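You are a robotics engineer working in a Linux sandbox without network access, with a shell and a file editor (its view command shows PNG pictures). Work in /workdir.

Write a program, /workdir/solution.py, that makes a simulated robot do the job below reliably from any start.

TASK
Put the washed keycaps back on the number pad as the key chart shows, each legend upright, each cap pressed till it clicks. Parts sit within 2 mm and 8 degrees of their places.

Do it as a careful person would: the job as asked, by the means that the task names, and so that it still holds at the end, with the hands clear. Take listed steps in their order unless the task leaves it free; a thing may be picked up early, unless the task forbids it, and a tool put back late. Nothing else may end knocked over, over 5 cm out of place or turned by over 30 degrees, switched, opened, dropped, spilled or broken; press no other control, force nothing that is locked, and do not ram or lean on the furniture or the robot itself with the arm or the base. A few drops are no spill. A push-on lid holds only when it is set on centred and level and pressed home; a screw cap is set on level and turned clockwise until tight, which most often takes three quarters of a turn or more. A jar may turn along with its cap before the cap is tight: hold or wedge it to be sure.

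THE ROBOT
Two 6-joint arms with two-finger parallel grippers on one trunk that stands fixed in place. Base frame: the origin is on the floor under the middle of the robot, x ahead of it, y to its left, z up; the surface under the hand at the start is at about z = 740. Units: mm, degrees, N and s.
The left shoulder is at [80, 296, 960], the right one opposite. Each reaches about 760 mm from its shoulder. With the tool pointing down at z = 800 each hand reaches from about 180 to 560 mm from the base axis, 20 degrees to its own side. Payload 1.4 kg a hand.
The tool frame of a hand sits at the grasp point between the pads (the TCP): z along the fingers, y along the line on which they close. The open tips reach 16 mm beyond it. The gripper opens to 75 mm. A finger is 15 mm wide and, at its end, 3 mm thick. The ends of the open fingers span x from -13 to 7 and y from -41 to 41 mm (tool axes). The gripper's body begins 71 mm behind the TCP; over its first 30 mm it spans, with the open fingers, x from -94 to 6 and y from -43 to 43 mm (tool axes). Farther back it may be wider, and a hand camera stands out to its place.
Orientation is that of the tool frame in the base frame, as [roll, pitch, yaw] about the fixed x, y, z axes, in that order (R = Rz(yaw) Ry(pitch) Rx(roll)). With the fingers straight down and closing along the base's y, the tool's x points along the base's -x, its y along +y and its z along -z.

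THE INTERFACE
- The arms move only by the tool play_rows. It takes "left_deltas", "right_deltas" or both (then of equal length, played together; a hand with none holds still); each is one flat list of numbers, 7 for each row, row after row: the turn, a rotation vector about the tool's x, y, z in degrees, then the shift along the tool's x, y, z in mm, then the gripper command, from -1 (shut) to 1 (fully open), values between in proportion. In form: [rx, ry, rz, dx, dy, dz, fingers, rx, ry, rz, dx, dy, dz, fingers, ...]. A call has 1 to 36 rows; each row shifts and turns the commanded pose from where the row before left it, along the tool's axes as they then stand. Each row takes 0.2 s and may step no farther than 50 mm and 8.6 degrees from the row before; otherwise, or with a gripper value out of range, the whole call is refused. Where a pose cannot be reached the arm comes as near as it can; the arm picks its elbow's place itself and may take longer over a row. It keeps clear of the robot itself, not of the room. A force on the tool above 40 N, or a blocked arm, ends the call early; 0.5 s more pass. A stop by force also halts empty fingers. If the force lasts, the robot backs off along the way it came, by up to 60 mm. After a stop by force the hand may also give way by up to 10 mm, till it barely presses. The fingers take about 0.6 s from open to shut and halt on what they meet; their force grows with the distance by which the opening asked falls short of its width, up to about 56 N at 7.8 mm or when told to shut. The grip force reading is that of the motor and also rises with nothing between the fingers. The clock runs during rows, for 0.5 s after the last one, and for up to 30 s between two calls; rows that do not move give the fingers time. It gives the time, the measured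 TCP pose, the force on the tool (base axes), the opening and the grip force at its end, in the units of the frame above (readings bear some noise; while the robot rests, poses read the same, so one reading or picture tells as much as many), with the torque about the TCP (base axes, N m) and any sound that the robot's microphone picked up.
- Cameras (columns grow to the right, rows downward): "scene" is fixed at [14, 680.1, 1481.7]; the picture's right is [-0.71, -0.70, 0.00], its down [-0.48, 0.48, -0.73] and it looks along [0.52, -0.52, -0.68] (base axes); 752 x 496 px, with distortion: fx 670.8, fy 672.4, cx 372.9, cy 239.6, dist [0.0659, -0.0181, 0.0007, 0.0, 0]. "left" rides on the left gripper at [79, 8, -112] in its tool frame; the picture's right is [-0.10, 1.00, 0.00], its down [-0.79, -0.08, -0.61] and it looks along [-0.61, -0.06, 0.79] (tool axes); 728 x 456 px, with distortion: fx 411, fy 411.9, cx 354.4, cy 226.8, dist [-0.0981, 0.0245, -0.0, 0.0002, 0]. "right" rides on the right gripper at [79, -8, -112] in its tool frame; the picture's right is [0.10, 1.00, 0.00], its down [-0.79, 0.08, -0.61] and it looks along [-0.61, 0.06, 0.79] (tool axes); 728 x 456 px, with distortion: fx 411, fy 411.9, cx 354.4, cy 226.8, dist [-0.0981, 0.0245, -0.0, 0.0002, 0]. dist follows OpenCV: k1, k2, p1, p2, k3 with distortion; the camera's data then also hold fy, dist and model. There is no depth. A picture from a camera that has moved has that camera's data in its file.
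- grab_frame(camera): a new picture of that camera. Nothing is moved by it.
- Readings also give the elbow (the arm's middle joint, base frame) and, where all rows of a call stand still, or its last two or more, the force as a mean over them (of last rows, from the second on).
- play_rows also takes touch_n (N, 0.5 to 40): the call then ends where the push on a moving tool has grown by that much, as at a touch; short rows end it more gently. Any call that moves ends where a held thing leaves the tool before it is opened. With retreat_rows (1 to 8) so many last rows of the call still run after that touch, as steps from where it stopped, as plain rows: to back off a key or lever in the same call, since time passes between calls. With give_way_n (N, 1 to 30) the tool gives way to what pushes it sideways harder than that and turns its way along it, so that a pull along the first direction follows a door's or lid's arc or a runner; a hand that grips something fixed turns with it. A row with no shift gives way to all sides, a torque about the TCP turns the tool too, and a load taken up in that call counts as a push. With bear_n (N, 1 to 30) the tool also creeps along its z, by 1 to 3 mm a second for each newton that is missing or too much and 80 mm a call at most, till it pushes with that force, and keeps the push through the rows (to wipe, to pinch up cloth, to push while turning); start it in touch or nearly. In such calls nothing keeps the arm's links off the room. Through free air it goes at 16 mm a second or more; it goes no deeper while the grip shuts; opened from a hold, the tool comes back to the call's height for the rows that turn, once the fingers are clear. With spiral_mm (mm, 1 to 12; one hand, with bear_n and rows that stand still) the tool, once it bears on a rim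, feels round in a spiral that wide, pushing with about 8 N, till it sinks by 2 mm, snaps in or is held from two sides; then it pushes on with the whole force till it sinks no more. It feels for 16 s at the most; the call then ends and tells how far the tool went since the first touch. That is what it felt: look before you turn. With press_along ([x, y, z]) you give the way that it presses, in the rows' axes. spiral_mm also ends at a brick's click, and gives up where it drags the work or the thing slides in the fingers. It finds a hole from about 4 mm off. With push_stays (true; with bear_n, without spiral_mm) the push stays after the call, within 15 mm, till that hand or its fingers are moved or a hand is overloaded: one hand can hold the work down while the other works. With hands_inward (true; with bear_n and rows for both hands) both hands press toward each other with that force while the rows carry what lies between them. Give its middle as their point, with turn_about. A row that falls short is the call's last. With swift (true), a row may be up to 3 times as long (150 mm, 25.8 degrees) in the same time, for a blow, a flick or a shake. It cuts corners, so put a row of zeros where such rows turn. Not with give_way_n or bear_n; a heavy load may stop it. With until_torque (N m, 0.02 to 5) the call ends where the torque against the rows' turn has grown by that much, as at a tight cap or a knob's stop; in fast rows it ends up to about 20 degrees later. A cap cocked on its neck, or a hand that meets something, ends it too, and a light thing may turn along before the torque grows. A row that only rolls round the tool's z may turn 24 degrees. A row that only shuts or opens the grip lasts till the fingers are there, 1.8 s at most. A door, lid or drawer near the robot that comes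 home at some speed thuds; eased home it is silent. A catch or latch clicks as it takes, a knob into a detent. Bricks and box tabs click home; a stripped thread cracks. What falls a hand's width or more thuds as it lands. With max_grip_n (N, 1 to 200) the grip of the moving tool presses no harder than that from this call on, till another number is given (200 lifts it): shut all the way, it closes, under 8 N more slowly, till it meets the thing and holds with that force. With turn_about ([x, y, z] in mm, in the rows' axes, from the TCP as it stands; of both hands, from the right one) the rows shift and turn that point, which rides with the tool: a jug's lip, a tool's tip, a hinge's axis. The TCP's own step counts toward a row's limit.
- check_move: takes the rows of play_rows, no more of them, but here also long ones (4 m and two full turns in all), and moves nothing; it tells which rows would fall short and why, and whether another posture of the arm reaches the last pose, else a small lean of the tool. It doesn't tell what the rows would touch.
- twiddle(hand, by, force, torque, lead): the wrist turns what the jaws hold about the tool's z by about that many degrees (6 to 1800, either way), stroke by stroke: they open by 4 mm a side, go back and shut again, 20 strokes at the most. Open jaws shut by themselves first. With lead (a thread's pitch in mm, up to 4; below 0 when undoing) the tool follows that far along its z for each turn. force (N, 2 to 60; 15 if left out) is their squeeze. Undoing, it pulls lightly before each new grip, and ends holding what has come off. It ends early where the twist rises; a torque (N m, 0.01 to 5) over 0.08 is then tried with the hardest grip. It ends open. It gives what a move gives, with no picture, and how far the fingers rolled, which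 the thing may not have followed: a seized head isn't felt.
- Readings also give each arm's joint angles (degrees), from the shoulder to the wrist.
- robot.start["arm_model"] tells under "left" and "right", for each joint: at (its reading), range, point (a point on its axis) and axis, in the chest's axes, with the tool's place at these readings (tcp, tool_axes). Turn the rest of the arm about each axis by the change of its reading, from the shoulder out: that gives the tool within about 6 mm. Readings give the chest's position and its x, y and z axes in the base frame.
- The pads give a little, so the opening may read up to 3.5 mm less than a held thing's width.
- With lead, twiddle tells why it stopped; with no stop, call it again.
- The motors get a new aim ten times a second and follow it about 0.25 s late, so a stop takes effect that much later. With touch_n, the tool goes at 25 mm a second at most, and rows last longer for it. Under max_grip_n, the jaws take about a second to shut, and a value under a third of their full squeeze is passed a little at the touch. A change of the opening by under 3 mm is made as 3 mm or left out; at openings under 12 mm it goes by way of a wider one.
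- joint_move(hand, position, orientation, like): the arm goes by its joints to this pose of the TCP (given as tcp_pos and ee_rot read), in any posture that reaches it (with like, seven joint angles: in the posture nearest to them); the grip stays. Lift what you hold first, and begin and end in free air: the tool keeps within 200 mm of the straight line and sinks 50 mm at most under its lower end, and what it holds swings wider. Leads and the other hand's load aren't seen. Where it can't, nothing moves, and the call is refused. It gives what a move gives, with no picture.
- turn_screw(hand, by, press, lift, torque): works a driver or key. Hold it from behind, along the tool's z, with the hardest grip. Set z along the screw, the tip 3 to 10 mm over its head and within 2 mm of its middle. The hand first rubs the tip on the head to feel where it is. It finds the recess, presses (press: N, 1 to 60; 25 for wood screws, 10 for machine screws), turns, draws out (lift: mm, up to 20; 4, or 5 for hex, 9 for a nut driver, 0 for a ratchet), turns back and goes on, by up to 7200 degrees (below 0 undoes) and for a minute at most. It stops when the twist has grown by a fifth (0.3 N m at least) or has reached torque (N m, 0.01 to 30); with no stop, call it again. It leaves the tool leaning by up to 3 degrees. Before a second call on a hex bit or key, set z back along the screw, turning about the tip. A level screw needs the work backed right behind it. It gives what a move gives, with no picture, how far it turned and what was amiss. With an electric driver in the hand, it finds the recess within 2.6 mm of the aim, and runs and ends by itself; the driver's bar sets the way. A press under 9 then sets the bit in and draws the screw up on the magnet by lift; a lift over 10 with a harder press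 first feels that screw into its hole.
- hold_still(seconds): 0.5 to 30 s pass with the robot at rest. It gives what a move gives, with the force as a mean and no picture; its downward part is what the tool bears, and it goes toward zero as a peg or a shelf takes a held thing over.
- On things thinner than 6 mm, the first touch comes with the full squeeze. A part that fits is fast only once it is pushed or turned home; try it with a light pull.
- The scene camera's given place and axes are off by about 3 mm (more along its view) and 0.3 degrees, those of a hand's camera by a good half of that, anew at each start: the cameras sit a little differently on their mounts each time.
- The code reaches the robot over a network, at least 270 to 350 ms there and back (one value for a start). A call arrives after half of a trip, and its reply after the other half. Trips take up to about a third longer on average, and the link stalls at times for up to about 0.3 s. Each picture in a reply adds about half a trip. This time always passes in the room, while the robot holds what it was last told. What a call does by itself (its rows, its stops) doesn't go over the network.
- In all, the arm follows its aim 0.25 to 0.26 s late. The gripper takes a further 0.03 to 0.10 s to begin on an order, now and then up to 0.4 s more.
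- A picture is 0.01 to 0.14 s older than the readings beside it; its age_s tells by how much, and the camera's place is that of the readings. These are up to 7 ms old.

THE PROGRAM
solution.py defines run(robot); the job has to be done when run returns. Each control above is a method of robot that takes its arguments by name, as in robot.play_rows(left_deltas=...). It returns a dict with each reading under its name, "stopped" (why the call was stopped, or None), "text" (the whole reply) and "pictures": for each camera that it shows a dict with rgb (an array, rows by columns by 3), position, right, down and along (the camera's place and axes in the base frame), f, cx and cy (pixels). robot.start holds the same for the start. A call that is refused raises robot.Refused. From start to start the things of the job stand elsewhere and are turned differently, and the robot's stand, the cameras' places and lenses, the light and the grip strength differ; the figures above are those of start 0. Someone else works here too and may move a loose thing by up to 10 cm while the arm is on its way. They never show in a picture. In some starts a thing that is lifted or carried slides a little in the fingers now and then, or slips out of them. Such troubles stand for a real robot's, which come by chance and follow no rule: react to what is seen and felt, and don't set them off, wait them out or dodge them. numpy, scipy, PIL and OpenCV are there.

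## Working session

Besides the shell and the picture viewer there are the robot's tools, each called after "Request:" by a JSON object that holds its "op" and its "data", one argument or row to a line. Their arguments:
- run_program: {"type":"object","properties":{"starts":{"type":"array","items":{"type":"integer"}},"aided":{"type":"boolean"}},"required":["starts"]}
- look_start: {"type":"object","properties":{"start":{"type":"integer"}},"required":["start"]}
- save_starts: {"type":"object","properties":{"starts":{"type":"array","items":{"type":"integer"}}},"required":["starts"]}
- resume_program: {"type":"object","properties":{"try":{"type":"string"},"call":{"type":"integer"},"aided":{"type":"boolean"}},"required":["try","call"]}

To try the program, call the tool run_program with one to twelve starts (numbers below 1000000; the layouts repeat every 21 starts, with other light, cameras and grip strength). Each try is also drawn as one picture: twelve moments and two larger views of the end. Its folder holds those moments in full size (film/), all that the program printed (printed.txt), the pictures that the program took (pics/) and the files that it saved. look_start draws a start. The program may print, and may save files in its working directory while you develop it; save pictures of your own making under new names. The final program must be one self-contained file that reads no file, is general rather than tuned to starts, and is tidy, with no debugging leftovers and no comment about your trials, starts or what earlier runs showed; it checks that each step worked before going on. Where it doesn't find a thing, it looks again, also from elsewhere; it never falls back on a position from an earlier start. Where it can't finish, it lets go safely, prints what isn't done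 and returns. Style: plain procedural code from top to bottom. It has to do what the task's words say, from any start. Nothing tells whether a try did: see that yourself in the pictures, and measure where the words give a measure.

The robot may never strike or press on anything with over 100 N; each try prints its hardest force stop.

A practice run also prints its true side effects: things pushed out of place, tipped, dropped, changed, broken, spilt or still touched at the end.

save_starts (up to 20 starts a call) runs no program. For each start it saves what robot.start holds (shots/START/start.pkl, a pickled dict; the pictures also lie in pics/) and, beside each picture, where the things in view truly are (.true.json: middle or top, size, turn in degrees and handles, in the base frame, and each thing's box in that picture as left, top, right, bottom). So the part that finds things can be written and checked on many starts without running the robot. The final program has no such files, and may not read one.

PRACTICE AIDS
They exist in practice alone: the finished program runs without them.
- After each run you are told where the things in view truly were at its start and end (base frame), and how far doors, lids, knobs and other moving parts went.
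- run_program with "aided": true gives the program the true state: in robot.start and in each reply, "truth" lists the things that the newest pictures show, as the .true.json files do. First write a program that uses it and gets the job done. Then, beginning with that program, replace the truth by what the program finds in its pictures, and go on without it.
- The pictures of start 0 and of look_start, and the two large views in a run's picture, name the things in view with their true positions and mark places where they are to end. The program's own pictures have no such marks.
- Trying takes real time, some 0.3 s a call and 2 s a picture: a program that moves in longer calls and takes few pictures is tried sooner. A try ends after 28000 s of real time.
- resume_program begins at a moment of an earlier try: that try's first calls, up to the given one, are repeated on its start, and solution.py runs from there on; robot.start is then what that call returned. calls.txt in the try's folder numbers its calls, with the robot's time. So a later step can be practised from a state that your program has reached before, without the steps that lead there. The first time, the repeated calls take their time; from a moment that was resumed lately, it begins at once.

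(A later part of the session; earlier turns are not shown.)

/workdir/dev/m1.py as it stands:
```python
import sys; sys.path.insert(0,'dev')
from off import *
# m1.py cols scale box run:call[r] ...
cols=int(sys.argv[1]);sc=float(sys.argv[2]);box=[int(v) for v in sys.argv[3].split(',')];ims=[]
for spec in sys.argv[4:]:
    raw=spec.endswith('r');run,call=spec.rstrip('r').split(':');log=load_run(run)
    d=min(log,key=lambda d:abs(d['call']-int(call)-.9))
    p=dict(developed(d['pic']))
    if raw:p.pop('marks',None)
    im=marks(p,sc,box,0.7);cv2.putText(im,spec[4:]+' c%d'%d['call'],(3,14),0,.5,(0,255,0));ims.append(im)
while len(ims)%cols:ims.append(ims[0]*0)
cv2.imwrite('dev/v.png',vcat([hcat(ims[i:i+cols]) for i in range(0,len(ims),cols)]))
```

Request:
{"op": "run_program", "data": {
  "starts": [1,3,7,10,16,19],
  "aided": true
}}

```text
start 1: the program ran to its end; ended at 1137 s after 450 calls; force stops 0; side effects: none; picture: runs/049_start1/film.png
truly, at the start (base frame, mm): num lock keycap middle [363.0, 133.0, 746.0], turned -89.0 degrees; slash keycap middle [438.0, 302.0, 746.0], turned -154.0 degrees; star keycap middle [357.0, 375.0, 746.0], turned 168.0 degrees; minus keycap middle [539.0, 288.0, 746.0], turned 176.0 degrees; digit seven keycap middle [336.0, 74.0, 746.0], turned 74.0 degrees; digit eight keycap middle [558.0, 226.0, 746.0], turned -171.0 degrees; digit nine keycap middle [594.0, -207.0, 746.0], turned -140.0 degrees; plus keycap middle [454.0, -62.0, 746.0], turned -145.0 degrees; digit four keycap middle [600.0, 226.0, 746.0], turned 144.0 degrees; digit five keycap middle [639.0, -176.0, 746.0], turned 5.0 degrees; digit six keycap middle [501.0, 267.0, 746.0], turned -131.0 degrees; digit one keycap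 middle [505.0, 223.0, 746.0], turned 155.0 degrees; digit two keycap middle [549.0, -28.0, 746.0], turned -17.0 degrees; digit three keycap middle [441.0, 10.0, 746.0], turned -59.0 degrees; enter keycap middle [514.0, 376.0, 746.0], turned -97.0 degrees; digit zero keycap middle [523.0, -145.0, 746.0], turned 168.0 degrees
truly, at the end (base frame, mm): num lock keycap middle [562.0, 128.0, 770.0], turned -88.0 degrees; slash keycap middle [562.0, 109.0, 770.0], turned -90.0 degrees; star keycap middle [562.0, 90.0, 770.0], turned -89.0 degrees; minus keycap middle [562.0, 71.0, 770.0], turned -89.0 degrees; digit seven keycap middle [336.0, 74.0, 746.0], turned 74.0 degrees; digit eight keycap middle [558.0, 226.0, 746.0], turned -171.0 degrees; digit nine keycap middle [594.0, -207.0, 746.0], turned -140.0 degrees; plus keycap middle [497.0, 109.0, 767.0], turned -59.0 degrees; digit five keycap middle [639.0, -176.0, 746.0], turned 5.0 degrees; digit six keycap middle [501.0, 267.0, 746.0], turned -131.0 degrees; digit one keycap middle [493.0, 175.0, 746.0], turned -148.0 degrees; digit two keycap middle [549.0, -28.0, 746.0], turned -17.0 degrees; digit three keycap middle [441.0, 10.0, 746.0], turned -59.0 degrees; enter keycap middle [514.0, 376.0, 746.0], turned -97.0 degrees; digit zero keycap middle [523.0, -145.0, 746.0], turned 168.0 degrees; decimal point keycap middle [439.0, -126.0, 746.0], turned 146.0 degrees
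truly, parts that move: minus switch stem slides from 0 (shut) to 3 (open) mm: -0 at the start, -0 to 3.2 on the way, -0 at the end; plus switch stem slides from 0 (shut) to 3 (open) mm: -0 at the start, -0 to -0 on the way, -0 at the end; enter switch stem slides from 0 (shut) to 3 (open) mm: -0 at the start, -0 to -0 on the way, -0 at the end; digit three switch stem slides from 0 (shut) to 3 (open) mm: -0 at the start, -0 to -0 on the way, -0 at the end; digit zero switch stem slides from 0 (shut) to 3 (open) mm: -0 at the start, -0 to -0 on the way, -0 at the end; digit two switch stem slides from 0 (shut) to 3 (open) mm: -0 at the start, -0 to -0 on the way, -0 at the end; digit one switch stem slides from 0 (shut) to 3 (open) mm: -0 at the start, -0 to -0 on the way, -0 at the end; star switch stem slides from 0 (shut) to 3 (open) mm: -0 at the start, -0 to 3.2 on the way, 3.2 at the end
END CRASH 4 lution.py", line 1401, in go |     play(hand, path) |     ~~~~^^^^^^^^^^^^ |   File "solution.py", line 540, in play |     send(hand, aims + aims[-1:] + path[-1:], max_grip_n=GENTLE) |     ~~~~^^^^^^^^^^^^^^^^^^^^^^^^^^^^^^^^^^^^^^^^^^^^^^^^^^^^^^^ |   File "solution.py", line 505, in send |     take_reading(S.robot.play_rows(**{hand + "_deltas": np.ravel(rows[first:first + 36]).tolist()}, **options)) |                  ~~~~~~~~~~~~~~~~~^^^^^^^^^^^^^^^^^^^^^^^^^^^^^^^^^^^^^^^^^^^^^^^^^^^^^^^^^^^^^^^^^^^^^^^^^^^^ |   File "solution.py", line 1934, in call |     if self.n > MAX_CALLS: raise RuntimeError('too many calls') |                            ^^^^^^^^^^^^^^^^^^^^^^^^^^^^^^^^^^^^ | RuntimeError: too many calls |

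start 3: the program ran to its end; ended at 1095 s after 450 calls; force stops 0; side effects: none; picture: runs/049_start3/film.png
truly, at the start (base frame, mm): num lock keycap middle [429.0, 182.0, 746.0], turned -167.0 degrees; slash keycap middle [435.0, 132.0, 746.0], turned -103.0 degrees; star keycap middle [298.0, 193.0, 746.0], turned 87.0 degrees; minus keycap middle [413.0, -57.0, 746.0], turned 49.0 degrees; digit seven keycap middle [579.0, -160.0, 746.0], turned -26.0 degrees; digit eight keycap middle [391.0, 293.0, 746.0], turned -167.0 degrees; digit nine keycap middle [388.0, 112.0, 746.0], turned -131.0 degrees; plus keycap middle [612.0, -52.0, 746.0], turned -164.0 degrees; digit four keycap middle [581.0, 267.0, 746.0], turned 112.0 degrees; digit five keycap middle [323.0, -33.0, 746.0], turned -84.0 degrees; digit six keycap middle [713.0, 331.0, 746.0], turned -90.0 degrees; digit one keycap middle [544.0, 307.0, 746.0], turned -90.0 degrees; digit two keycap middle [565.0, -72.0, 746.0], turned -18.0 degrees; digit three keycap middle [561.0, 195.0, 746.0], turned 53.0 degrees; enter keycap middle [477.0, 269.0, 746.0], turned -22.0 degrees; digit zero keycap middle [355.0, -139.0, 746.0], turned 115.0 degrees
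truly, at the end (base frame, mm): num lock keycap middle [429.0, 182.0, 746.0], turned -167.0 degrees; slash keycap middle [435.0, 132.0, 746.0], turned -103.0 degrees; star keycap middle [298.0, 193.0, 746.0], turned 87.0 degrees; minus keycap middle [564.0, 92.0, 764.0], turned 171.0 degrees; digit seven keycap middle [579.0, -160.0, 746.0], turned -26.0 degrees; digit eight keycap middle [544.0, 67.0, 768.0], turned -4.0 degrees; digit nine keycap middle [542.0, 40.0, 770.0], turned -90.0 degrees; plus keycap middle [533.0, 21.0, 770.0], turned -91.0 degrees; digit four keycap middle [581.0, 267.0, 746.0], turned 112.0 degrees; digit five keycap middle [323.0, -33.0, 746.0], turned -84.0 degrees; digit one keycap middle [544.0, 307.0, 746.0], turned -90.0 degrees; digit two keycap middle [565.0, -72.0, 746.0], turned -18.0 degrees; digit three keycap middle [561.0, 195.0, 746.0], turned 53.0 degrees; enter keycap middle [477.0, 269.0, 746.0], turned -22.0 degrees; digit zero keycap middle [355.0, -139.0, 746.0], turned 115.0 degrees; decimal point keycap middle [454.0, -122.0, 746.0], turned -19.0 degrees
END CRASH 2 ^^^^^^^^^^^^^^^^^^^^^^^^^^^^^^^^^^^^^^^^^^^^^^^^^^^^^^^^^^^^^^^^^^^^^^ |   File "solution.py", line 540, in play |     send(hand, aims + aims[-1:] + path[-1:], max_grip_n=GENTLE) |     ~~~~^^^^^^^^^^^^^^^^^^^^^^^^^^^^^^^^^^^^^^^^^^^^^^^^^^^^^^^ |   File "solution.py", line 505, in send |     take_reading(S.robot.play_rows(**{hand + "_deltas": np.ravel(rows[first:first + 36]).tolist()}, **options)) |                  ~~~~~~~~~~~~~~~~~^^^^^^^^^^^^^^^^^^^^^^^^^^^^^^^^^^^^^^^^^^^^^^^^^^^^^^^^^^^^^^^^^^^^^^^^^^^^ |   File "solution.py", line 1934, in call |     if self.n > MAX_CALLS: raise RuntimeError('too many calls') |                            ^^^^^^^^^^^^^^^^^^^^^^^^^^^^^^^^^^^^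 | RuntimeError: too many calls |

start 7: the program ran to its end; ended at 985 s after 450 calls; force stops 0; side effects: none; picture: runs/049_start7/film.png
truly, at the start (base frame, mm): num lock keycap middle [560.0, 278.0, 746.0], turned 55.0 degrees; slash keycap middle [334.0, 292.0, 746.0], turned 87.0 degrees; star keycap middle [513.0, 258.0, 746.0], turned -87.0 degrees; minus keycap middle [426.0, 108.0, 746.0], turned 17.0 degrees; digit eight keycap middle [307.0, 217.0, 746.0], turned 42.0 degrees; digit nine keycap middle [340.0, -41.0, 746.0], turned -179.0 degrees; plus keycap middle [405.0, 158.0, 746.0], turned -102.0 degrees; digit four keycap middle [468.0, 394.0, 746.0], turned -148.0 degrees; digit five keycap middle [594.0, 2.0, 746.0], turned 116.0 degrees; digit six keycap middle [518.0, -19.0, 746.0], turned -138.0 degrees; digit one keycap middle [627.0, 416.0, 746.0], turned 178.0 degrees; digit two keycap middle [509.0, 369.0, 746.0], turned 118.0 degrees; digit three keycap middle [360.0, 77.0, 746.0], turned -176.0 degrees; enter keycap middle [487.0, 48.0, 746.0], turned -85.0 degrees; digit zero keycap middle [400.0, 215.0, 746.0], turned 17.0 degrees; decimal point keycap middle [588.0, -141.0, 746.0], turned -9.0 degrees
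truly, at the end (base frame, mm): num lock keycap middle [561.0, 179.0, 770.0], turned -91.0 degrees; slash keycap middle [561.0, 160.0, 770.0], turned -87.0 degrees; star keycap middle [562.0, 141.0, 770.0], turned -89.0 degrees; minus keycap middle [563.0, 122.0, 770.0], turned -87.0 degrees; digit seven keycap middle [744.0, -96.0, 746.0], turned -117.0 degrees; digit nine keycap middle [340.0, -41.0, 746.0], turned -179.0 degrees; plus keycap middle [483.0, 271.0, 748.0], turned 90.0 degrees; digit six keycap middle [518.0, -19.0, 746.0], turned -138.0 degrees; digit one keycap middle [627.0, 416.0, 746.0], turned 178.0 degrees; digit two keycap middle [509.0, 369.0, 746.0], turned 118.0 degrees; digit three keycap middle [360.0, 77.0, 746.0], turned -176.0 degrees; enter keycap middle [487.0, 48.0, 746.0], turned -85.0 degrees; digit zero keycap middle [400.0, 215.0, 746.0], turned 17.0 degrees; decimal point keycap middle [588.0, -141.0, 746.0], turned -9.0 degrees; number pad middle [530.0, 150.0, 750.0], turned -88.0 degrees; new fan middle [234.0, -535.0, 747.0], turned -78.0 degrees
truly, parts that move: enter switch stem slides from 0 (shut) to 3 (open) mm: -0 at the start, -0 to -0 on the way, -0 at the end; digit zero switch stem slides from 0 (shut) to 3 (open) mm: -0 at the start, -0 to -0 on the way, -0 at the end; digit seven switch stem slides from 0 (shut) to 3 (open) mm: -0 at the start, -0 to -0 on the way, -0 at the end; num lock switch stem slides from 0 (shut) to 3 (open) mm: -0 at the start, -0 to -0 on the way, -0 at the end; digit one switch stem slides from 0 (shut) to 3 (open) mm: -0 at the start, -0 to -0 on the way, -0 at the end; decimal point switch stem slides from 0 (shut) to 3 (open) mm: -0 at the start, -0 to -0 on the way, -0 at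 the end; digit two switch stem slides from 0 (shut) to 3 (open) mm: -0 at the start, -0 to -0 on the way, -0 at the end; digit five switch stem slides from 0 (shut) to 3 (open) mm: -0 at the start, -0 to -0 on the way, -0 at the end
END CRASH 4 andle |     if grasp is not None and pick(cap, grasp) and can_seat(grasp.hand): |                              ~~~~^^^^^^^^^^^^ |   File "solution.py", line 1570, in pick |     send(hand, [0], max_grip_n=FIRM) |     ~~~~^^^^^^^^^^^^^^^^^^^^^^^^^^^^ |   File "solution.py", line 505, in send |     take_reading(S.robot.play_rows(**{hand + "_deltas": np.ravel(rows[first:first + 36]).tolist()}, **options)) |                  ~~~~~~~~~~~~~~~~~^^^^^^^^^^^^^^^^^^^^^^^^^^^^^^^^^^^^^^^^^^^^^^^^^^^^^^^^^^^^^^^^^^^^^^^^^^^^ |   File "solution.py", line 1934, in call |     if self.n > MAX_CALLS: raise RuntimeError('too many calls') |                            ^^^^^^^^^^^^^^^^^^^^^^^^^^^^^^^^^^^^ | RuntimeError: too many calls |

start 10: the program ran to its end; ended at 218 s after 73 calls; force stops 0; side effects: none; picture: runs/049_start10/film.png
truly, at the start (base frame, mm): num lock keycap middle [578.0, 143.0, 746.0], turned 99.0 degrees; slash keycap middle [372.0, 14.0, 746.0], turned 79.0 degrees; star keycap middle [489.0, 326.0, 746.0], turned 57.0 degrees; minus keycap middle [427.0, -74.0, 746.0], turned -89.0 degrees; digit seven keycap middle [389.0, -46.0, 746.0], turned 3.0 degrees; digit eight keycap middle [537.0, 334.0, 746.0], turned 37.0 degrees; digit nine keycap middle [340.0, 196.0, 746.0], turned -98.0 degrees; plus keycap middle [530.0, -57.0, 746.0], turned 51.0 degrees; digit four keycap middle [653.0, 254.0, 746.0], turned 159.0 degrees; digit five keycap middle [526.0, -250.0, 746.0], turned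 -177.0 degrees; digit six keycap middle [449.0, 167.0, 746.0], turned -23.0 degrees; digit one keycap middle [553.0, 246.0, 746.0], turned -177.0 degrees; digit two keycap middle [319.0, 46.0, 746.0], turned 102.0 degrees; digit three keycap middle [544.0, -168.0, 746.0], turned 80.0 degrees; enter keycap middle [497.0, -124.0, 746.0], turned -56.0 degrees; digit zero keycap middle [382.0, 65.0, 746.0], turned -61.0 degrees
truly, at the end (base frame, mm): num lock keycap middle [578.0, 143.0, 746.0], turned 99.0 degrees; slash keycap middle [372.0, 14.0, 746.0], turned 79.0 degrees; star keycap middle [489.0, 326.0, 746.0], turned 57.0 degrees; minus keycap middle [510.0, 16.0, 762.0], turned -107.0 degrees; digit seven keycap middle [389.0, -46.0, 746.0], turned 3.0 degrees; digit eight keycap middle [537.0, 334.0, 746.0], turned 37.0 degrees; digit nine keycap middle [340.0, 196.0, 746.0], turned -98.0 degrees; plus keycap middle [530.0, -57.0, 746.0], turned 51.0 degrees; digit five keycap middle [526.0, -250.0, 746.0], turned -177.0 degrees; digit six keycap middle [449.0, 167.0, 746.0], turned -23.0 degrees; digit two keycap middle [319.0, 46.0, 746.0], turned 102.0 degrees; digit three keycap middle [544.0, -168.0, 746.0], turned 80.0 degrees; enter keycap middle [497.0, -124.0, 746.0], turned -56.0 degrees; digit zero keycap middle [382.0, 65.0, 746.0], turned -61.0 degrees; decimal point keycap middle [476.0, -70.0, 746.0], turned 92.0 degrees; digit two switch stem middle [504.0, 59.0, 765.0], slid to -0.0 (shut 0.0, open 3.0)
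truly, parts that move: digit two switch stem slides from 0 (shut) to 3 (open) mm: -0 at the start, -0 to -0 on the way, -0 at the end
END CRASH 0 Traceback (most recent call last): |   File "solution.py", line 2007, in run |     work() |     ~~~~^^ |   File "solution.py", line 1865, in work |     recover() |     ~~~~~~~^^ |   File "solution.py", line 1802, in recover |     pinch = None if points is None else best_pinch(points) |                                         ~~~~~~~~~~^^^^^^^^ |   File "solution.py", line 1356, in best_pinch |     floor = -min(clearance(apply(T, hand_points(hand, w)), room) for w in range(opening, int(width) - 12, -5)) |              ~~~^^^^^^^^^^^^^^^^^^^^^^^^^^^^^^^^^^^^^^^^^^^^^^^^^^^^^^^^^^^^^^^^^^^^^^^^^^^^^^^^^^^^^^^^^^^^^^ | ValueError: min() iterable argument is empty |

start 16: the program ran to its end; ended at 1218 s after 450 calls; force stops 0; side effects: none; picture: runs/049_start16/film.png
truly, at the start (base frame, mm): num lock keycap middle [502.0, -71.0, 746.0], turned 91.0 degrees; slash keycap middle [362.0, 180.0, 746.0], turned 129.0 degrees; star keycap middle [429.0, -62.0, 746.0], turned 57.0 degrees; minus keycap middle [541.0, -44.0, 746.0], turned 50.0 degrees; digit seven keycap middle [380.0, -209.0, 746.0], turned 153.0 degrees; digit eight keycap middle [344.0, 265.0, 746.0], turned 103.0 degrees; digit nine keycap middle [611.0, 172.0, 746.0], turned 19.0 degrees; plus keycap middle [428.0, 6.0, 746.0], turned 165.0 degrees; digit four keycap middle [536.0, 227.0, 746.0], turned -98.0 degrees; digit five keycap middle [547.0, 147.0, 746.0], turned -45.0 degrees; digit six keycap middle [480.0, 197.0, 746.0], turned 151.0 degrees; digit one keycap middle [381.0, 83.0, 746.0], turned 98.0 degrees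; digit two keycap middle [455.0, -201.0, 746.0], turned -110.0 degrees; digit three keycap middle [357.0, -73.0, 746.0], turned -70.0 degrees; enter keycap middle [541.0, 299.0, 746.0], turned -34.0 degrees; digit zero keycap middle [548.0, -130.0, 746.0], turned -150.0 degrees
truly, at the end (base frame, mm): num lock keycap middle [502.0, -71.0, 746.0], turned 91.0 degrees; slash keycap middle [553.0, 60.0, 768.0], turned 93.0 degrees; star keycap middle [561.0, 40.0, 770.0], turned -88.0 degrees; minus keycap middle [561.0, 21.0, 770.0], turned -89.0 degrees; digit seven keycap middle [380.0, -209.0, 746.0], turned 153.0 degrees; digit nine keycap middle [611.0, 172.0, 746.0], turned 19.0 degrees; digit two keycap middle [455.0, -201.0, 746.0], turned -110.0 degrees; digit three keycap middle [357.0, -73.0, 746.0], turned -70.0 degrees; digit zero keycap middle [548.0, -130.0, 746.0], turned -150.0 degrees; decimal point keycap middle [525.0, -239.0, 746.0], turned -110.0 degrees; digit two switch stem middle [504.0, 59.0, 765.0], slid to -0.0 (shut 0.0, open 3.0); digit five switch stem middle [523.0, 59.0, 765.0], slid to -0.0 (shut 0.0, open 3.0); digit one switch stem middle [504.0, 78.0, 765.0], slid to -0.0 (shut 0.0, open 3.0); digit three switch stem middle [504.0, 40.0, 765.0], slid to -0.0 (shut 0.0, open 3.0); digit zero switch stem middle [485.0, 69.0, 765.0], slid to -0.0 (shut 0.0, open 3.0); digit four switch stem middle [523.0, 78.0, 765.0], slid to -0.0 (shut 0.0, open 3.0)
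truly, parts that move: plus switch stem slides from 0 (shut) to 3 (open) mm: -0 at the start, -0 to -0 on the way, -0 at the end; minus switch stem slides from 0 (shut) to 3 (open) mm: -0 at the start, -0 to -0 on the way, -0 at the end; enter switch stem slides from 0 (shut) to 3 (open) mm: -0 at the start, -0 to -0 on the way, -0 at the end; decimal point switch stem slides from 0 (shut) to 3 (open) mm: -0 at the start, -0 to -0 on the way, -0 at the end; digit zero switch stem slides from 0 (shut) to 3 (open) mm: -0 at the start, -0 to -0 on the way, -0 at the end; digit one switch stem slides from 0 (shut) to 3 (open) mm: -0 at the start, -0 to -0 on the way, -0 at the end; digit two switch stem slides from 0 (shut) to 3 (open) mm: -0 at the start, -0 to -0 on the way, -0 at the end; digit three switch stem slides from 0 (shut) to 3 (open) mm: -0 at the start, -0 to -0 on the way, -0 at the end
END CRASH 2 7, in run |     work() |     ~~~~^^ |   File "solution.py", line 1865, in work |     recover() |     ~~~~~~~^^ |   File "solution.py", line 1794, in recover |     picture = view_pad(hand) |   File "solution.py", line 1494, in view_pad |     picture = look_closely(pad_pose()[:3, 3], [hand]) |   File "solution.py", line 1489, in look_closely |     return look(hand) |   File "solution.py", line 1072, in look |     picture = snapshot(hand) |   File "solution.py", line 648, in snapshot |     reply = S.robot.grab_frame(camera=hand) |   File "solution.py", line 1934, in call |     if self.n > MAX_CALLS: raise RuntimeError('too many calls') |                            ^^^^^^^^^^^^^^^^^^^^^^^^^^^^^^^^^^^^ | RuntimeError: too many calls |

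start 19: the program ran to its end; ended at 1192 s after 450 calls; force stops 0; side effects: none; picture: runs/049_start19/film.png
truly, at the start (base frame, mm): num lock keycap middle [505.0, 260.0, 746.0], turned 28.0 degrees; slash keycap middle [450.0, 213.0, 746.0], turned 149.0 degrees; star keycap middle [614.0, 141.0, 746.0], turned 132.0 degrees; minus keycap middle [578.0, -29.0, 746.0], turned -143.0 degrees; digit seven keycap middle [498.0, -187.0, 746.0], turned 162.0 degrees; digit eight keycap middle [446.0, 270.0, 746.0], turned 24.0 degrees; digit nine keycap middle [587.0, -244.0, 746.0], turned -170.0 degrees; plus keycap middle [324.0, 61.0, 746.0], turned 13.0 degrees; digit four keycap middle [620.0, 218.0, 746.0], turned -67.0 degrees; digit five keycap middle [337.0, -60.0, 746.0], turned -52.0 degrees; digit six keycap middle [634.0, 54.0, 746.0], turned 106.0 degrees; digit one keycap middle [533.0, 314.0, 746.0], turned -167.0 degrees; digit two keycap middle [414.0, -1.0, 746.0], turned -143.0 degrees; digit three keycap middle [393.0, 117.0, 746.0], turned 175.0 degrees; enter keycap middle [479.0, -137.0, 746.0], turned 42.0 degrees; digit zero keycap middle [488.0, -52.0, 746.0], turned -52.0 degrees
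truly, at the end (base frame, mm): num lock keycap middle [505.0, 260.0, 746.0], turned 28.0 degrees; slash keycap middle [573.0, 92.0, 762.0], turned 155.0 degrees; star keycap middle [562.0, 40.0, 770.0], turned -91.0 degrees; minus keycap middle [562.0, 21.0, 770.0], turned -90.0 degrees; digit seven keycap middle [498.0, -187.0, 746.0], turned 162.0 degrees; digit eight keycap middle [446.0, 270.0, 746.0], turned 24.0 degrees; digit nine keycap middle [672.0, -261.0, 748.0], turned -84.0 degrees; plus keycap middle [533.0, 21.0, 770.0], turned -90.0 degrees; digit four keycap middle [620.0, 218.0, 746.0], turned -67.0 degrees; digit five keycap middle [337.0, -60.0, 746.0], turned -52.0 degrees; digit six keycap middle [634.0, 54.0, 746.0], turned 106.0 degrees; digit one keycap middle [533.0, 314.0, 746.0], turned -167.0 degrees; digit two keycap middle [414.0, -1.0, 746.0], turned -143.0 degrees; digit three keycap middle [393.0, 117.0, 746.0], turned 175.0 degrees; enter keycap middle [479.0, -137.0, 746.0], turned 42.0 degrees; digit zero keycap middle [488.0, -52.0, 746.0], turned -52.0 degrees
END CRASH 3 lution.py", line 1401, in go |     play(hand, path) |     ~~~~^^^^^^^^^^^^ |   File "solution.py", line 540, in play |     send(hand, aims + aims[-1:] + path[-1:], max_grip_n=GENTLE) |     ~~~~^^^^^^^^^^^^^^^^^^^^^^^^^^^^^^^^^^^^^^^^^^^^^^^^^^^^^^^ |   File "solution.py", line 505, in send |     take_reading(S.robot.play_rows(**{hand + "_deltas": np.ravel(rows[first:first + 36]).tolist()}, **options)) |                  ~~~~~~~~~~~~~~~~~^^^^^^^^^^^^^^^^^^^^^^^^^^^^^^^^^^^^^^^^^^^^^^^^^^^^^^^^^^^^^^^^^^^^^^^^^^^^ |   File "solution.py", line 1934, in call |     if self.n > MAX_CALLS: raise RuntimeError('too many calls') |                            ^^^^^^^^^^^^^^^^^^^^^^^^^^^^^^^^^^^^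 | RuntimeError: too many calls |
```

```bash
cd /workdir; cat dev/s3.py | head -30; for s in 16 3; do echo "== $s"; grep "^CAP\|MISHAP\|DROPPED\|PINCH\|stray\|SEATED\|PRESSED\|set down\|LOSE\|RAKE\|closer\|no grasp\|SURPRISE\|search\|checkpoint" runs/049_start$s/out.txt | sed 's/wall.*//' | cut -c1-130 | head -75; done
```

```text
import sys,re
def tr(l):
    m=re.search(r'\(\[(.*?)\], (\S+), (\S+),',l); return (m.group(1).replace('.0','').replace(' ','')+'/t'+m.group(3).replace('.0','')) if m else ''
for d in sys.argv[1:]:
    out=[];ex=0;n=0
    for l in open(d+'/out.txt'):
        m=re.match(r'   #(\d+)',l)
        if m:n=int(m.group(1))
        if l.startswith('EXPLORE'): ex+=float(l.split('worth')[1].split()[0])>=12;continue
        t=None;w=l.split()
        if l.startswith('CAP'): t='\n%s #%d:%s'%(w[1],n,tr(l))
        elif 'hover' in l: t='hv(%s,%s,%s%s)'%(w[2][0],w[3],w[4],'' if w[-2]=='0' else ',r%s>%s'%(w[-2],w[-1]))
        elif 'GRIP h' in l: t='G%s/%s'%(w[2],w[4])
        elif 'at cap' in l: t='a'
        elif 'REFIT' in l: t='R'
        elif 'clicked at' in l: t=None if '14' in l else 'c'+w[-1]
        elif 'PRESSED' in l: t='PRESS'+w[-1][0]
        elif 'set down' in l: t='DOWN'
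        elif 'off seat' in l: t='o'
        elif 'NOT SEATED' in l: t='NOT'
        elif 'SEATED' in l: t='OK' if l.count('True')==2 else 'OK?'+''.join(x[0] for x in w if x in ('True','False'))
        elif 'DROPPED' in l: t='DROPPED'
        elif 'MISHAP' in l: t='MISHAP'
        elif 'PINCH' in l: t='PINCH#%d(%s)'%(n,tr(l))
        elif 'RAKE' in l: t='\nRAKE#%d(%s %s)'%(n,w[1],tr(l))
        elif 'stray area' in l: t='stray%.0f'%float(w[-1])
        elif 'closer look' in l: t='cl(%s)'%w[3]
        elif 'no grasp' in l: t='ng(%s)'%w[3]
        elif 'LOSE' in l: t='lose'
        elif 'SURPRISE' in l: t='!'
== 16
      search 0.83 490 [ -1.62  -0.45   1.71 523.51  47.81 744.08]
checkpoint 10 
CAP - time 54 [([541.0, -44.0, 746.0], 50.0, 0, [740.0, 752.0])]
  set down - right [360.   0.] yaw 140 None
checkpoint 33 
CAP - time 89 [([362.0, 1.0, 746.0], 140.0, 0, [740.0, 752.0])]
  MISHAP -63.28246168638448 29.930202076536787 3.7093842399694354
   DROPPED - [([470.0, 57.0, 762.0], 41.0, 0, [756.0, 768.0])]
   LOSE - 0 [497.51  48.34 798.19]
checkpoint 47 
  stray area 876.5
  PINCH left 300 8 58 [472.8   61.21 769.6 ] [([470.0, 57.0, 762.0], 41.0, 0, [756.0, 768.0])]
   DROPPED None []
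   LOSE None 101 [474.22  59.62 769.  ]
checkpoint 54 
  stray area 869.25
  PINCH left 315 8 57 [471.94  60.47 769.6 ] []
   DROPPED None []
   LOSE None 101 [473.66  60.01 769.61]
checkpoint 68 
  stray area 817.75
  PINCH left 0 8 60 [470.49  57.29 768.3 ] []
   DROPPED None []
   LOSE None 101 [471.67  56.9  769.22]
checkpoint 77 
  stray area 868.0
  PINCH left 300 8 58 [472.82  61.41 769.6 ] []
   DROPPED None []
   LOSE None 101 [472.35  61.12 769.18]
checkpoint 85 
  stray area 837.75
  PINCH left 315 8 56 [472.    60.72 769.6 ] []
   DROPPED None []
   LOSE None 101 [472.63  60.51 770.21]
checkpoint 93 
  stray area 1087.75
  PINCH right 90 20 62 [476.42  44.92 767.21] []
   DROPPED None []
   LOSE None 101 [475.66  45.61 769.46]
checkpoint 107 
  stray area 1199.75
  PINCH right 15 20 60 [477.86  58.65 769.61] []
   DROPPED None []
   LOSE None 101 [478.39  56.9  768.94]
checkpoint 116 
  stray area 955.0
  PINCH left 0 8 61 [473.92  57.41 768.62] []
   DROPPED None []
   LOSE None 101 [474.76  56.79 769.37]
checkpoint 125 
  stray area 1263.25
  PINCH right 345 20 70 [475.95  55.71 767.21] []
   DROPPED None []
   LOSE None 101 [474.34  56.32 767.45]
checkpoint 135 
  stray area 858.0
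  PINCH left 255 8 61 [475.68  61.69 769.6 ] []
   DROPPED None []
   LOSE None 101 [475.03  62.14 769.73]
checkpoint 147 
  stray area 800.25
  PINCH left 45 8 63 [471.47  53.89 769.6 ] []
   DROPPED None []
   LOSE None 101 [470.8   54.13 770.54]
checkpoint 158 
  stray area 693.5
  PINCH right 45 20 55 [469.4   54.21 769.61] []
   DROPPED None []
   LOSE None 101 [469.81  53.99 769.72]
checkpoint 172 
  stray area 748.5
  PINCH right 0 20 58 [469.24  57.24 766.41] []
   DROPPED None []
   LOSE None 101 [468.88  57.01 767.6 ]
checkpoint 183 
== 3
      search 0.83 464 [ -2.96  -1.5    0.19 524.59  40.48 746.46]
checkpoint 10 
CAP - time 72 [([413.0, -57.0, 746.0], 49.0, 0, [740.0, 752.0])]
  set down - right [420. -30.] yaw 180 None
checkpoint 41 
CAP - time 112 [([423.0, -30.0, 746.0], -179.0, 0, [740.0, 752.0])]
  MISHAP -15.95712326715595 46.71469167515561 4.480011863258746
   DROPPED - [([558.0, 90.0, 767.0], -164.0, 66, [756.0, 778.0])]
   LOSE - 0 [542.8   69.99 798.52]
checkpoint 54 
  stray area 133.5
  PINCH left 270 20 37 [538.27  97.29 758.78] [([558.0, 90.0, 767.0], -164.0, 66, [756.0, 778.0])]
   DROPPED None []
   LOSE None 101 [556.49  97.48 770.  ]
checkpoint 75 
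  stray area 108.5
  PINCH left 90 8 35 [538.79  87.42 761.97] []
   DROPPED None []
   LOSE None 101 [555.36  82.15 769.61]
checkpoint 95 
  stray area 42.25
   LOSE None 101 [555.36  82.15 769.61]
checkpoint 100 
CAP + time 368 [([612.0, -52.0, 746.0], -164.0, 0, [740.0, 752.0])]
  set down + right [480. -60.] yaw 120 None
checkpoint 160 
CAP + time 397 [([484.0, -58.0, 746.0], -150.0, 0, [740.0, 752.0])]
   LOSE + 0 [480. -60. 740.]
checkpoint 163 
CAP + time 450 [([388.0, -64.0, 746.0], -149.0, 0, [740.0, 752.0])]
  SEATED + True clicked True (0.9435261, array([-0.25,  0.25])) [([533.0, 21.0, 770.0], -90.0, 0, [764.0, 776.0])]
checkpoint 210 
CAP 9 time 510 [([388.0, 112.0, 746.0], -131.0, 0, [740.0, 752.0])]
  MISHAP -130 30 25
   DROPPED 9 [([410.0, 73.0, 746.0], -91.0, 0, [740.0, 752.0])]
   LOSE 9 0 [408.4   72.19 819.33]
checkpoint 222 
  stray area 0.0
   LOSE 9 0 [408.4   72.19 819.33]
checkpoint 226 
CAP 9 time 581 [([410.0, 73.0, 746.0], -91.0, 0, [740.0, 752.0])]
   DROPPED 9 [([530.0, 48.0, 768.0], -7.0, 126, [754.0, 782.0])]
   LOSE 9 0 [538.27  42.24 795.41]
checkpoint 249 
  stray area 639.25
  PINCH left 315 20 50 [525.74  55.08 775.21] [([530.0, 48.0, 768.0], -7.0, 126, [754.0, 782.0])]
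   DROPPED None []
   LOSE None 101 [525.46  55.55 775.41]
checkpoint 264 
  stray area 645.75
  PINCH left 0 20 50 [526.74  50.8  777.61] []
   DROPPED None []
   LOSE None 101 [528.34  47.33 779.15]
checkpoint 271 
  stray area 661.0
  PINCH left 255 20 54 [531.94  55.4  769.61] []
   DROPPED None []
   LOSE None 101 [525.26  58.93 782.64]
checkpoint 286 
  stray area 663.0
  PINCH left 285 20 54 [530.35  56.2  769.61] []
   DROPPED None []
   LOSE None 101 [526.12  57.93 770.98]
checkpoint 296 
  stray area 796.0
  PINCH left 75 8 57 [531.93  46.22 769.6 ] []
  set down None left [420.  60.] yaw -40 None
   LOSE None 101 [420.  60. 740.]
checkpoint 314 
CAP None time 812 []
  set down None left [420.  60.] yaw -40 48
   LOSE None 101 [420.  60. 740.]
checkpoint 354 
CAP 9 time 893 [([418.0, 58.0, 746.0], -130.0, 0, [740.0, 752.0])]
  SEATED 9 True clicked True (0.8957911, array([-0.25,  0.25])) [([542.0, 40.0, 770.0], -90.0, 0, [764.0, 776.0])]
```

```bash
cd /workdir; python dev/s3.py runs/049_start{1,7,10,19} | cut -c1-900; python dev/m1.py 3 1 150,40,600,400 049_start16:48r 049_start3:55r 049_start3:250r 049_start10:72r 049_start19:440r 049_start1:440r
```

```text
== runs/049_start1 calls 449 search E15 
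- #41:539,288,746/t0 hv(l,270,28) a G8.6/8.2 R MISHAP DROPPED lose stray723 PINCH#58(486,105,764/t158) DROPPED lose stray0 lose E1 cl(None) 
None #72: hv(l,180,-28,r180>45) a G10.2/0.5 DOWN lose 
None #88: hv(r,270,28,r101>None) a G5.4/14.0 DOWN lose 
None #105: hv(l,180,-24,r101>46) a a G10.7/1.2 DOWN lose [-] (*) 
* #158:454,210,746/t0 hv(l,180,28) lose a G8.4/8.9 R MISHAP DROPPED lose stray0 lose [*] 
/ #193:438,302,746/t0 hv(l,270,28) a G8.3/7.4 R a G9.8/9.7 R MISHAP DROPPED lose STOP PRESS2 OK 
Num #244:363,133,746/t0 hv(l,270,28) a G8.9/8.9 R MISHAP DROPPED lose stray846 PINCH#260(542,101,773/t67) DOWN lose 
None #273: hv(r,0,45,r101>-28) a G6.2/1.2 DOWN lose (Num) [Num] 
+ #325:454,-62,746/t0 hv(l,180,28) a G9.5/9.7 R MISHAP DROPPED lose stray1353 PINCH#343(496,102,768/t52) DROPPED lose stray1372 PINCH#353() DROPPED lose stray1394 PINCH#363() DROPPED lose stray1330 PINCH#370() DROPPED lose stray1202 PINCH#379() DROPPED lose stray1222 PINCH#387() STOP DROPPED lose stray1186 PINCH#396() STOP DROPPED lose stray1210 PINCH#405() DROPPED lose stray1214 PINCH#412() DROPPED lose stray1213 PINCH#419() DROPPED lose stray1205 PINCH#426() DROPPED lose stray1212 PINCH#433() DROPPED lose stray1250 PINCH#441() STOP DROPPED lose 
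== runs/049_start7 calls 449 search E7 (-) 
- #38:424,90,746/t0 hv(l,90,28) a G9.8/10.0 R MISHAP DROPPED lose stray837 PINCH#52(532,168,769/t48) STOP DROPPED lose stray957 PINCH#65() STOP DROPPED lose stray759 PINCH#75() STOP DROPPED lose stray720 PINCH#84() DOWN lose 
None #105: hv(l,90,20,r101>None) a G5.0/14.0 DOWN lose 
None #121: hv(l,0,45,r101>-28) a G5.7/2.0 DOWN lose [-] 
* #163:513,258,746/t0 hv(l,0,28) a G9.4/10.0 R MISHAP STOP DROPPED lose stray666 PINCH#181(530,167,767/t128) DOWN lose 
None #194: hv(l,0,41,r101>-30) a G5.5/1.0 DOWN lose [*] 
/ #233:334,292,746/t0 hv(l,0,28) a G9.6/8.0 R a G9.8/9.0 R MISHAP DROPPED lose stray701 PINCH#254(546,167,769/t53) lose DOWN lose 
None #267: hv(l,270,45,r180>-28) a G5.0/2.0 DOWN lose 
None #282: hv(l,0,36,r101>-35) a G4.2/1.0 DOWN lose [/] (Num) 
Num #337:481,241,746/t0 hv(l,90,28) a a G9.7/8.0 R MISHAP DROPPED lose stray835 PINCH#356(534,177,768/t62) DOWN lose [Num] 
+ #409:405,158,746/t0 hv(l,180,28) a G8.3/9.0 R MISHAP DROPPED lose stray1494 PINCH#423(501,148,769/t62) STOP DROPPED lose stray1267 PINCH#432() DOWN lose 
None #445: hv(l,180,-28,r101>45) a 
== runs/049_start10 calls 72 search search lose E1 lose lose E1 lose lose E6 
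- #28:427,-74,746/t0 hv(r,0,32) a a G9.1/9.5 R MISHAP DROPPED lose stray844 PINCH#45(506,17,765/t148) DROPPED lose stray977 PINCH#56() DROPPED lose stray930 PINCH#65() DROPPED lose stray8753 
== runs/049_start19 calls 449 search E15 (-) 
- #58:422,63,746/t0 hv(l,270,28) a G9.6/9.1 R MISHAP DROPPED lose stray0 lose E2 
- #78:586,-84,746/t0 hv(r,0,28) lose a G7.1/7.1 R DOWN [-] (*) 
* #138:481,149,746/t0 hv(l,180,28) a G9.5/8.7 R MISHAP DROPPED lose stray0 lose [*] 
/ #180:450,213,746/t0 hv(l,0,28) a G8.9/9.1 R MISHAP DROPPED lose stray597 PINCH#195(550,70,768/t128) STOP DROPPED lose stray0 lose E19 
+ #246:324,61,746/t0 hv(r,0,32) a G8.6/9.7 R lose o o OK (9) 
9 #281:421,-62,746/t0 hv(l,270,28) a G8.9/8.6 R MISHAP DROPPED lose stray892 PINCH#297(508,27,769/t75) STOP DROPPED lose stray872 PINCH#308() DROPPED lose stray799 PINCH#319() DROPPED lose stray792 PINCH#330() DROPPED lose stray817 PINCH#340() DROPPED lose stray744 PINCH#351() DROPPED lose stray670 PINCH#360() DROPPED lose stray722 PINCH#370() DROPPED lose stray778 PINCH#380() DROPPED lose stray772 PINCH#389() DROPPED lose stray735 PINCH#410() DROPPED lose stray816 PINCH#420() STOP DROPPED lose stray0 lose E8 
6 #449:634,54,746/t0 hv(l,194,45) 
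```

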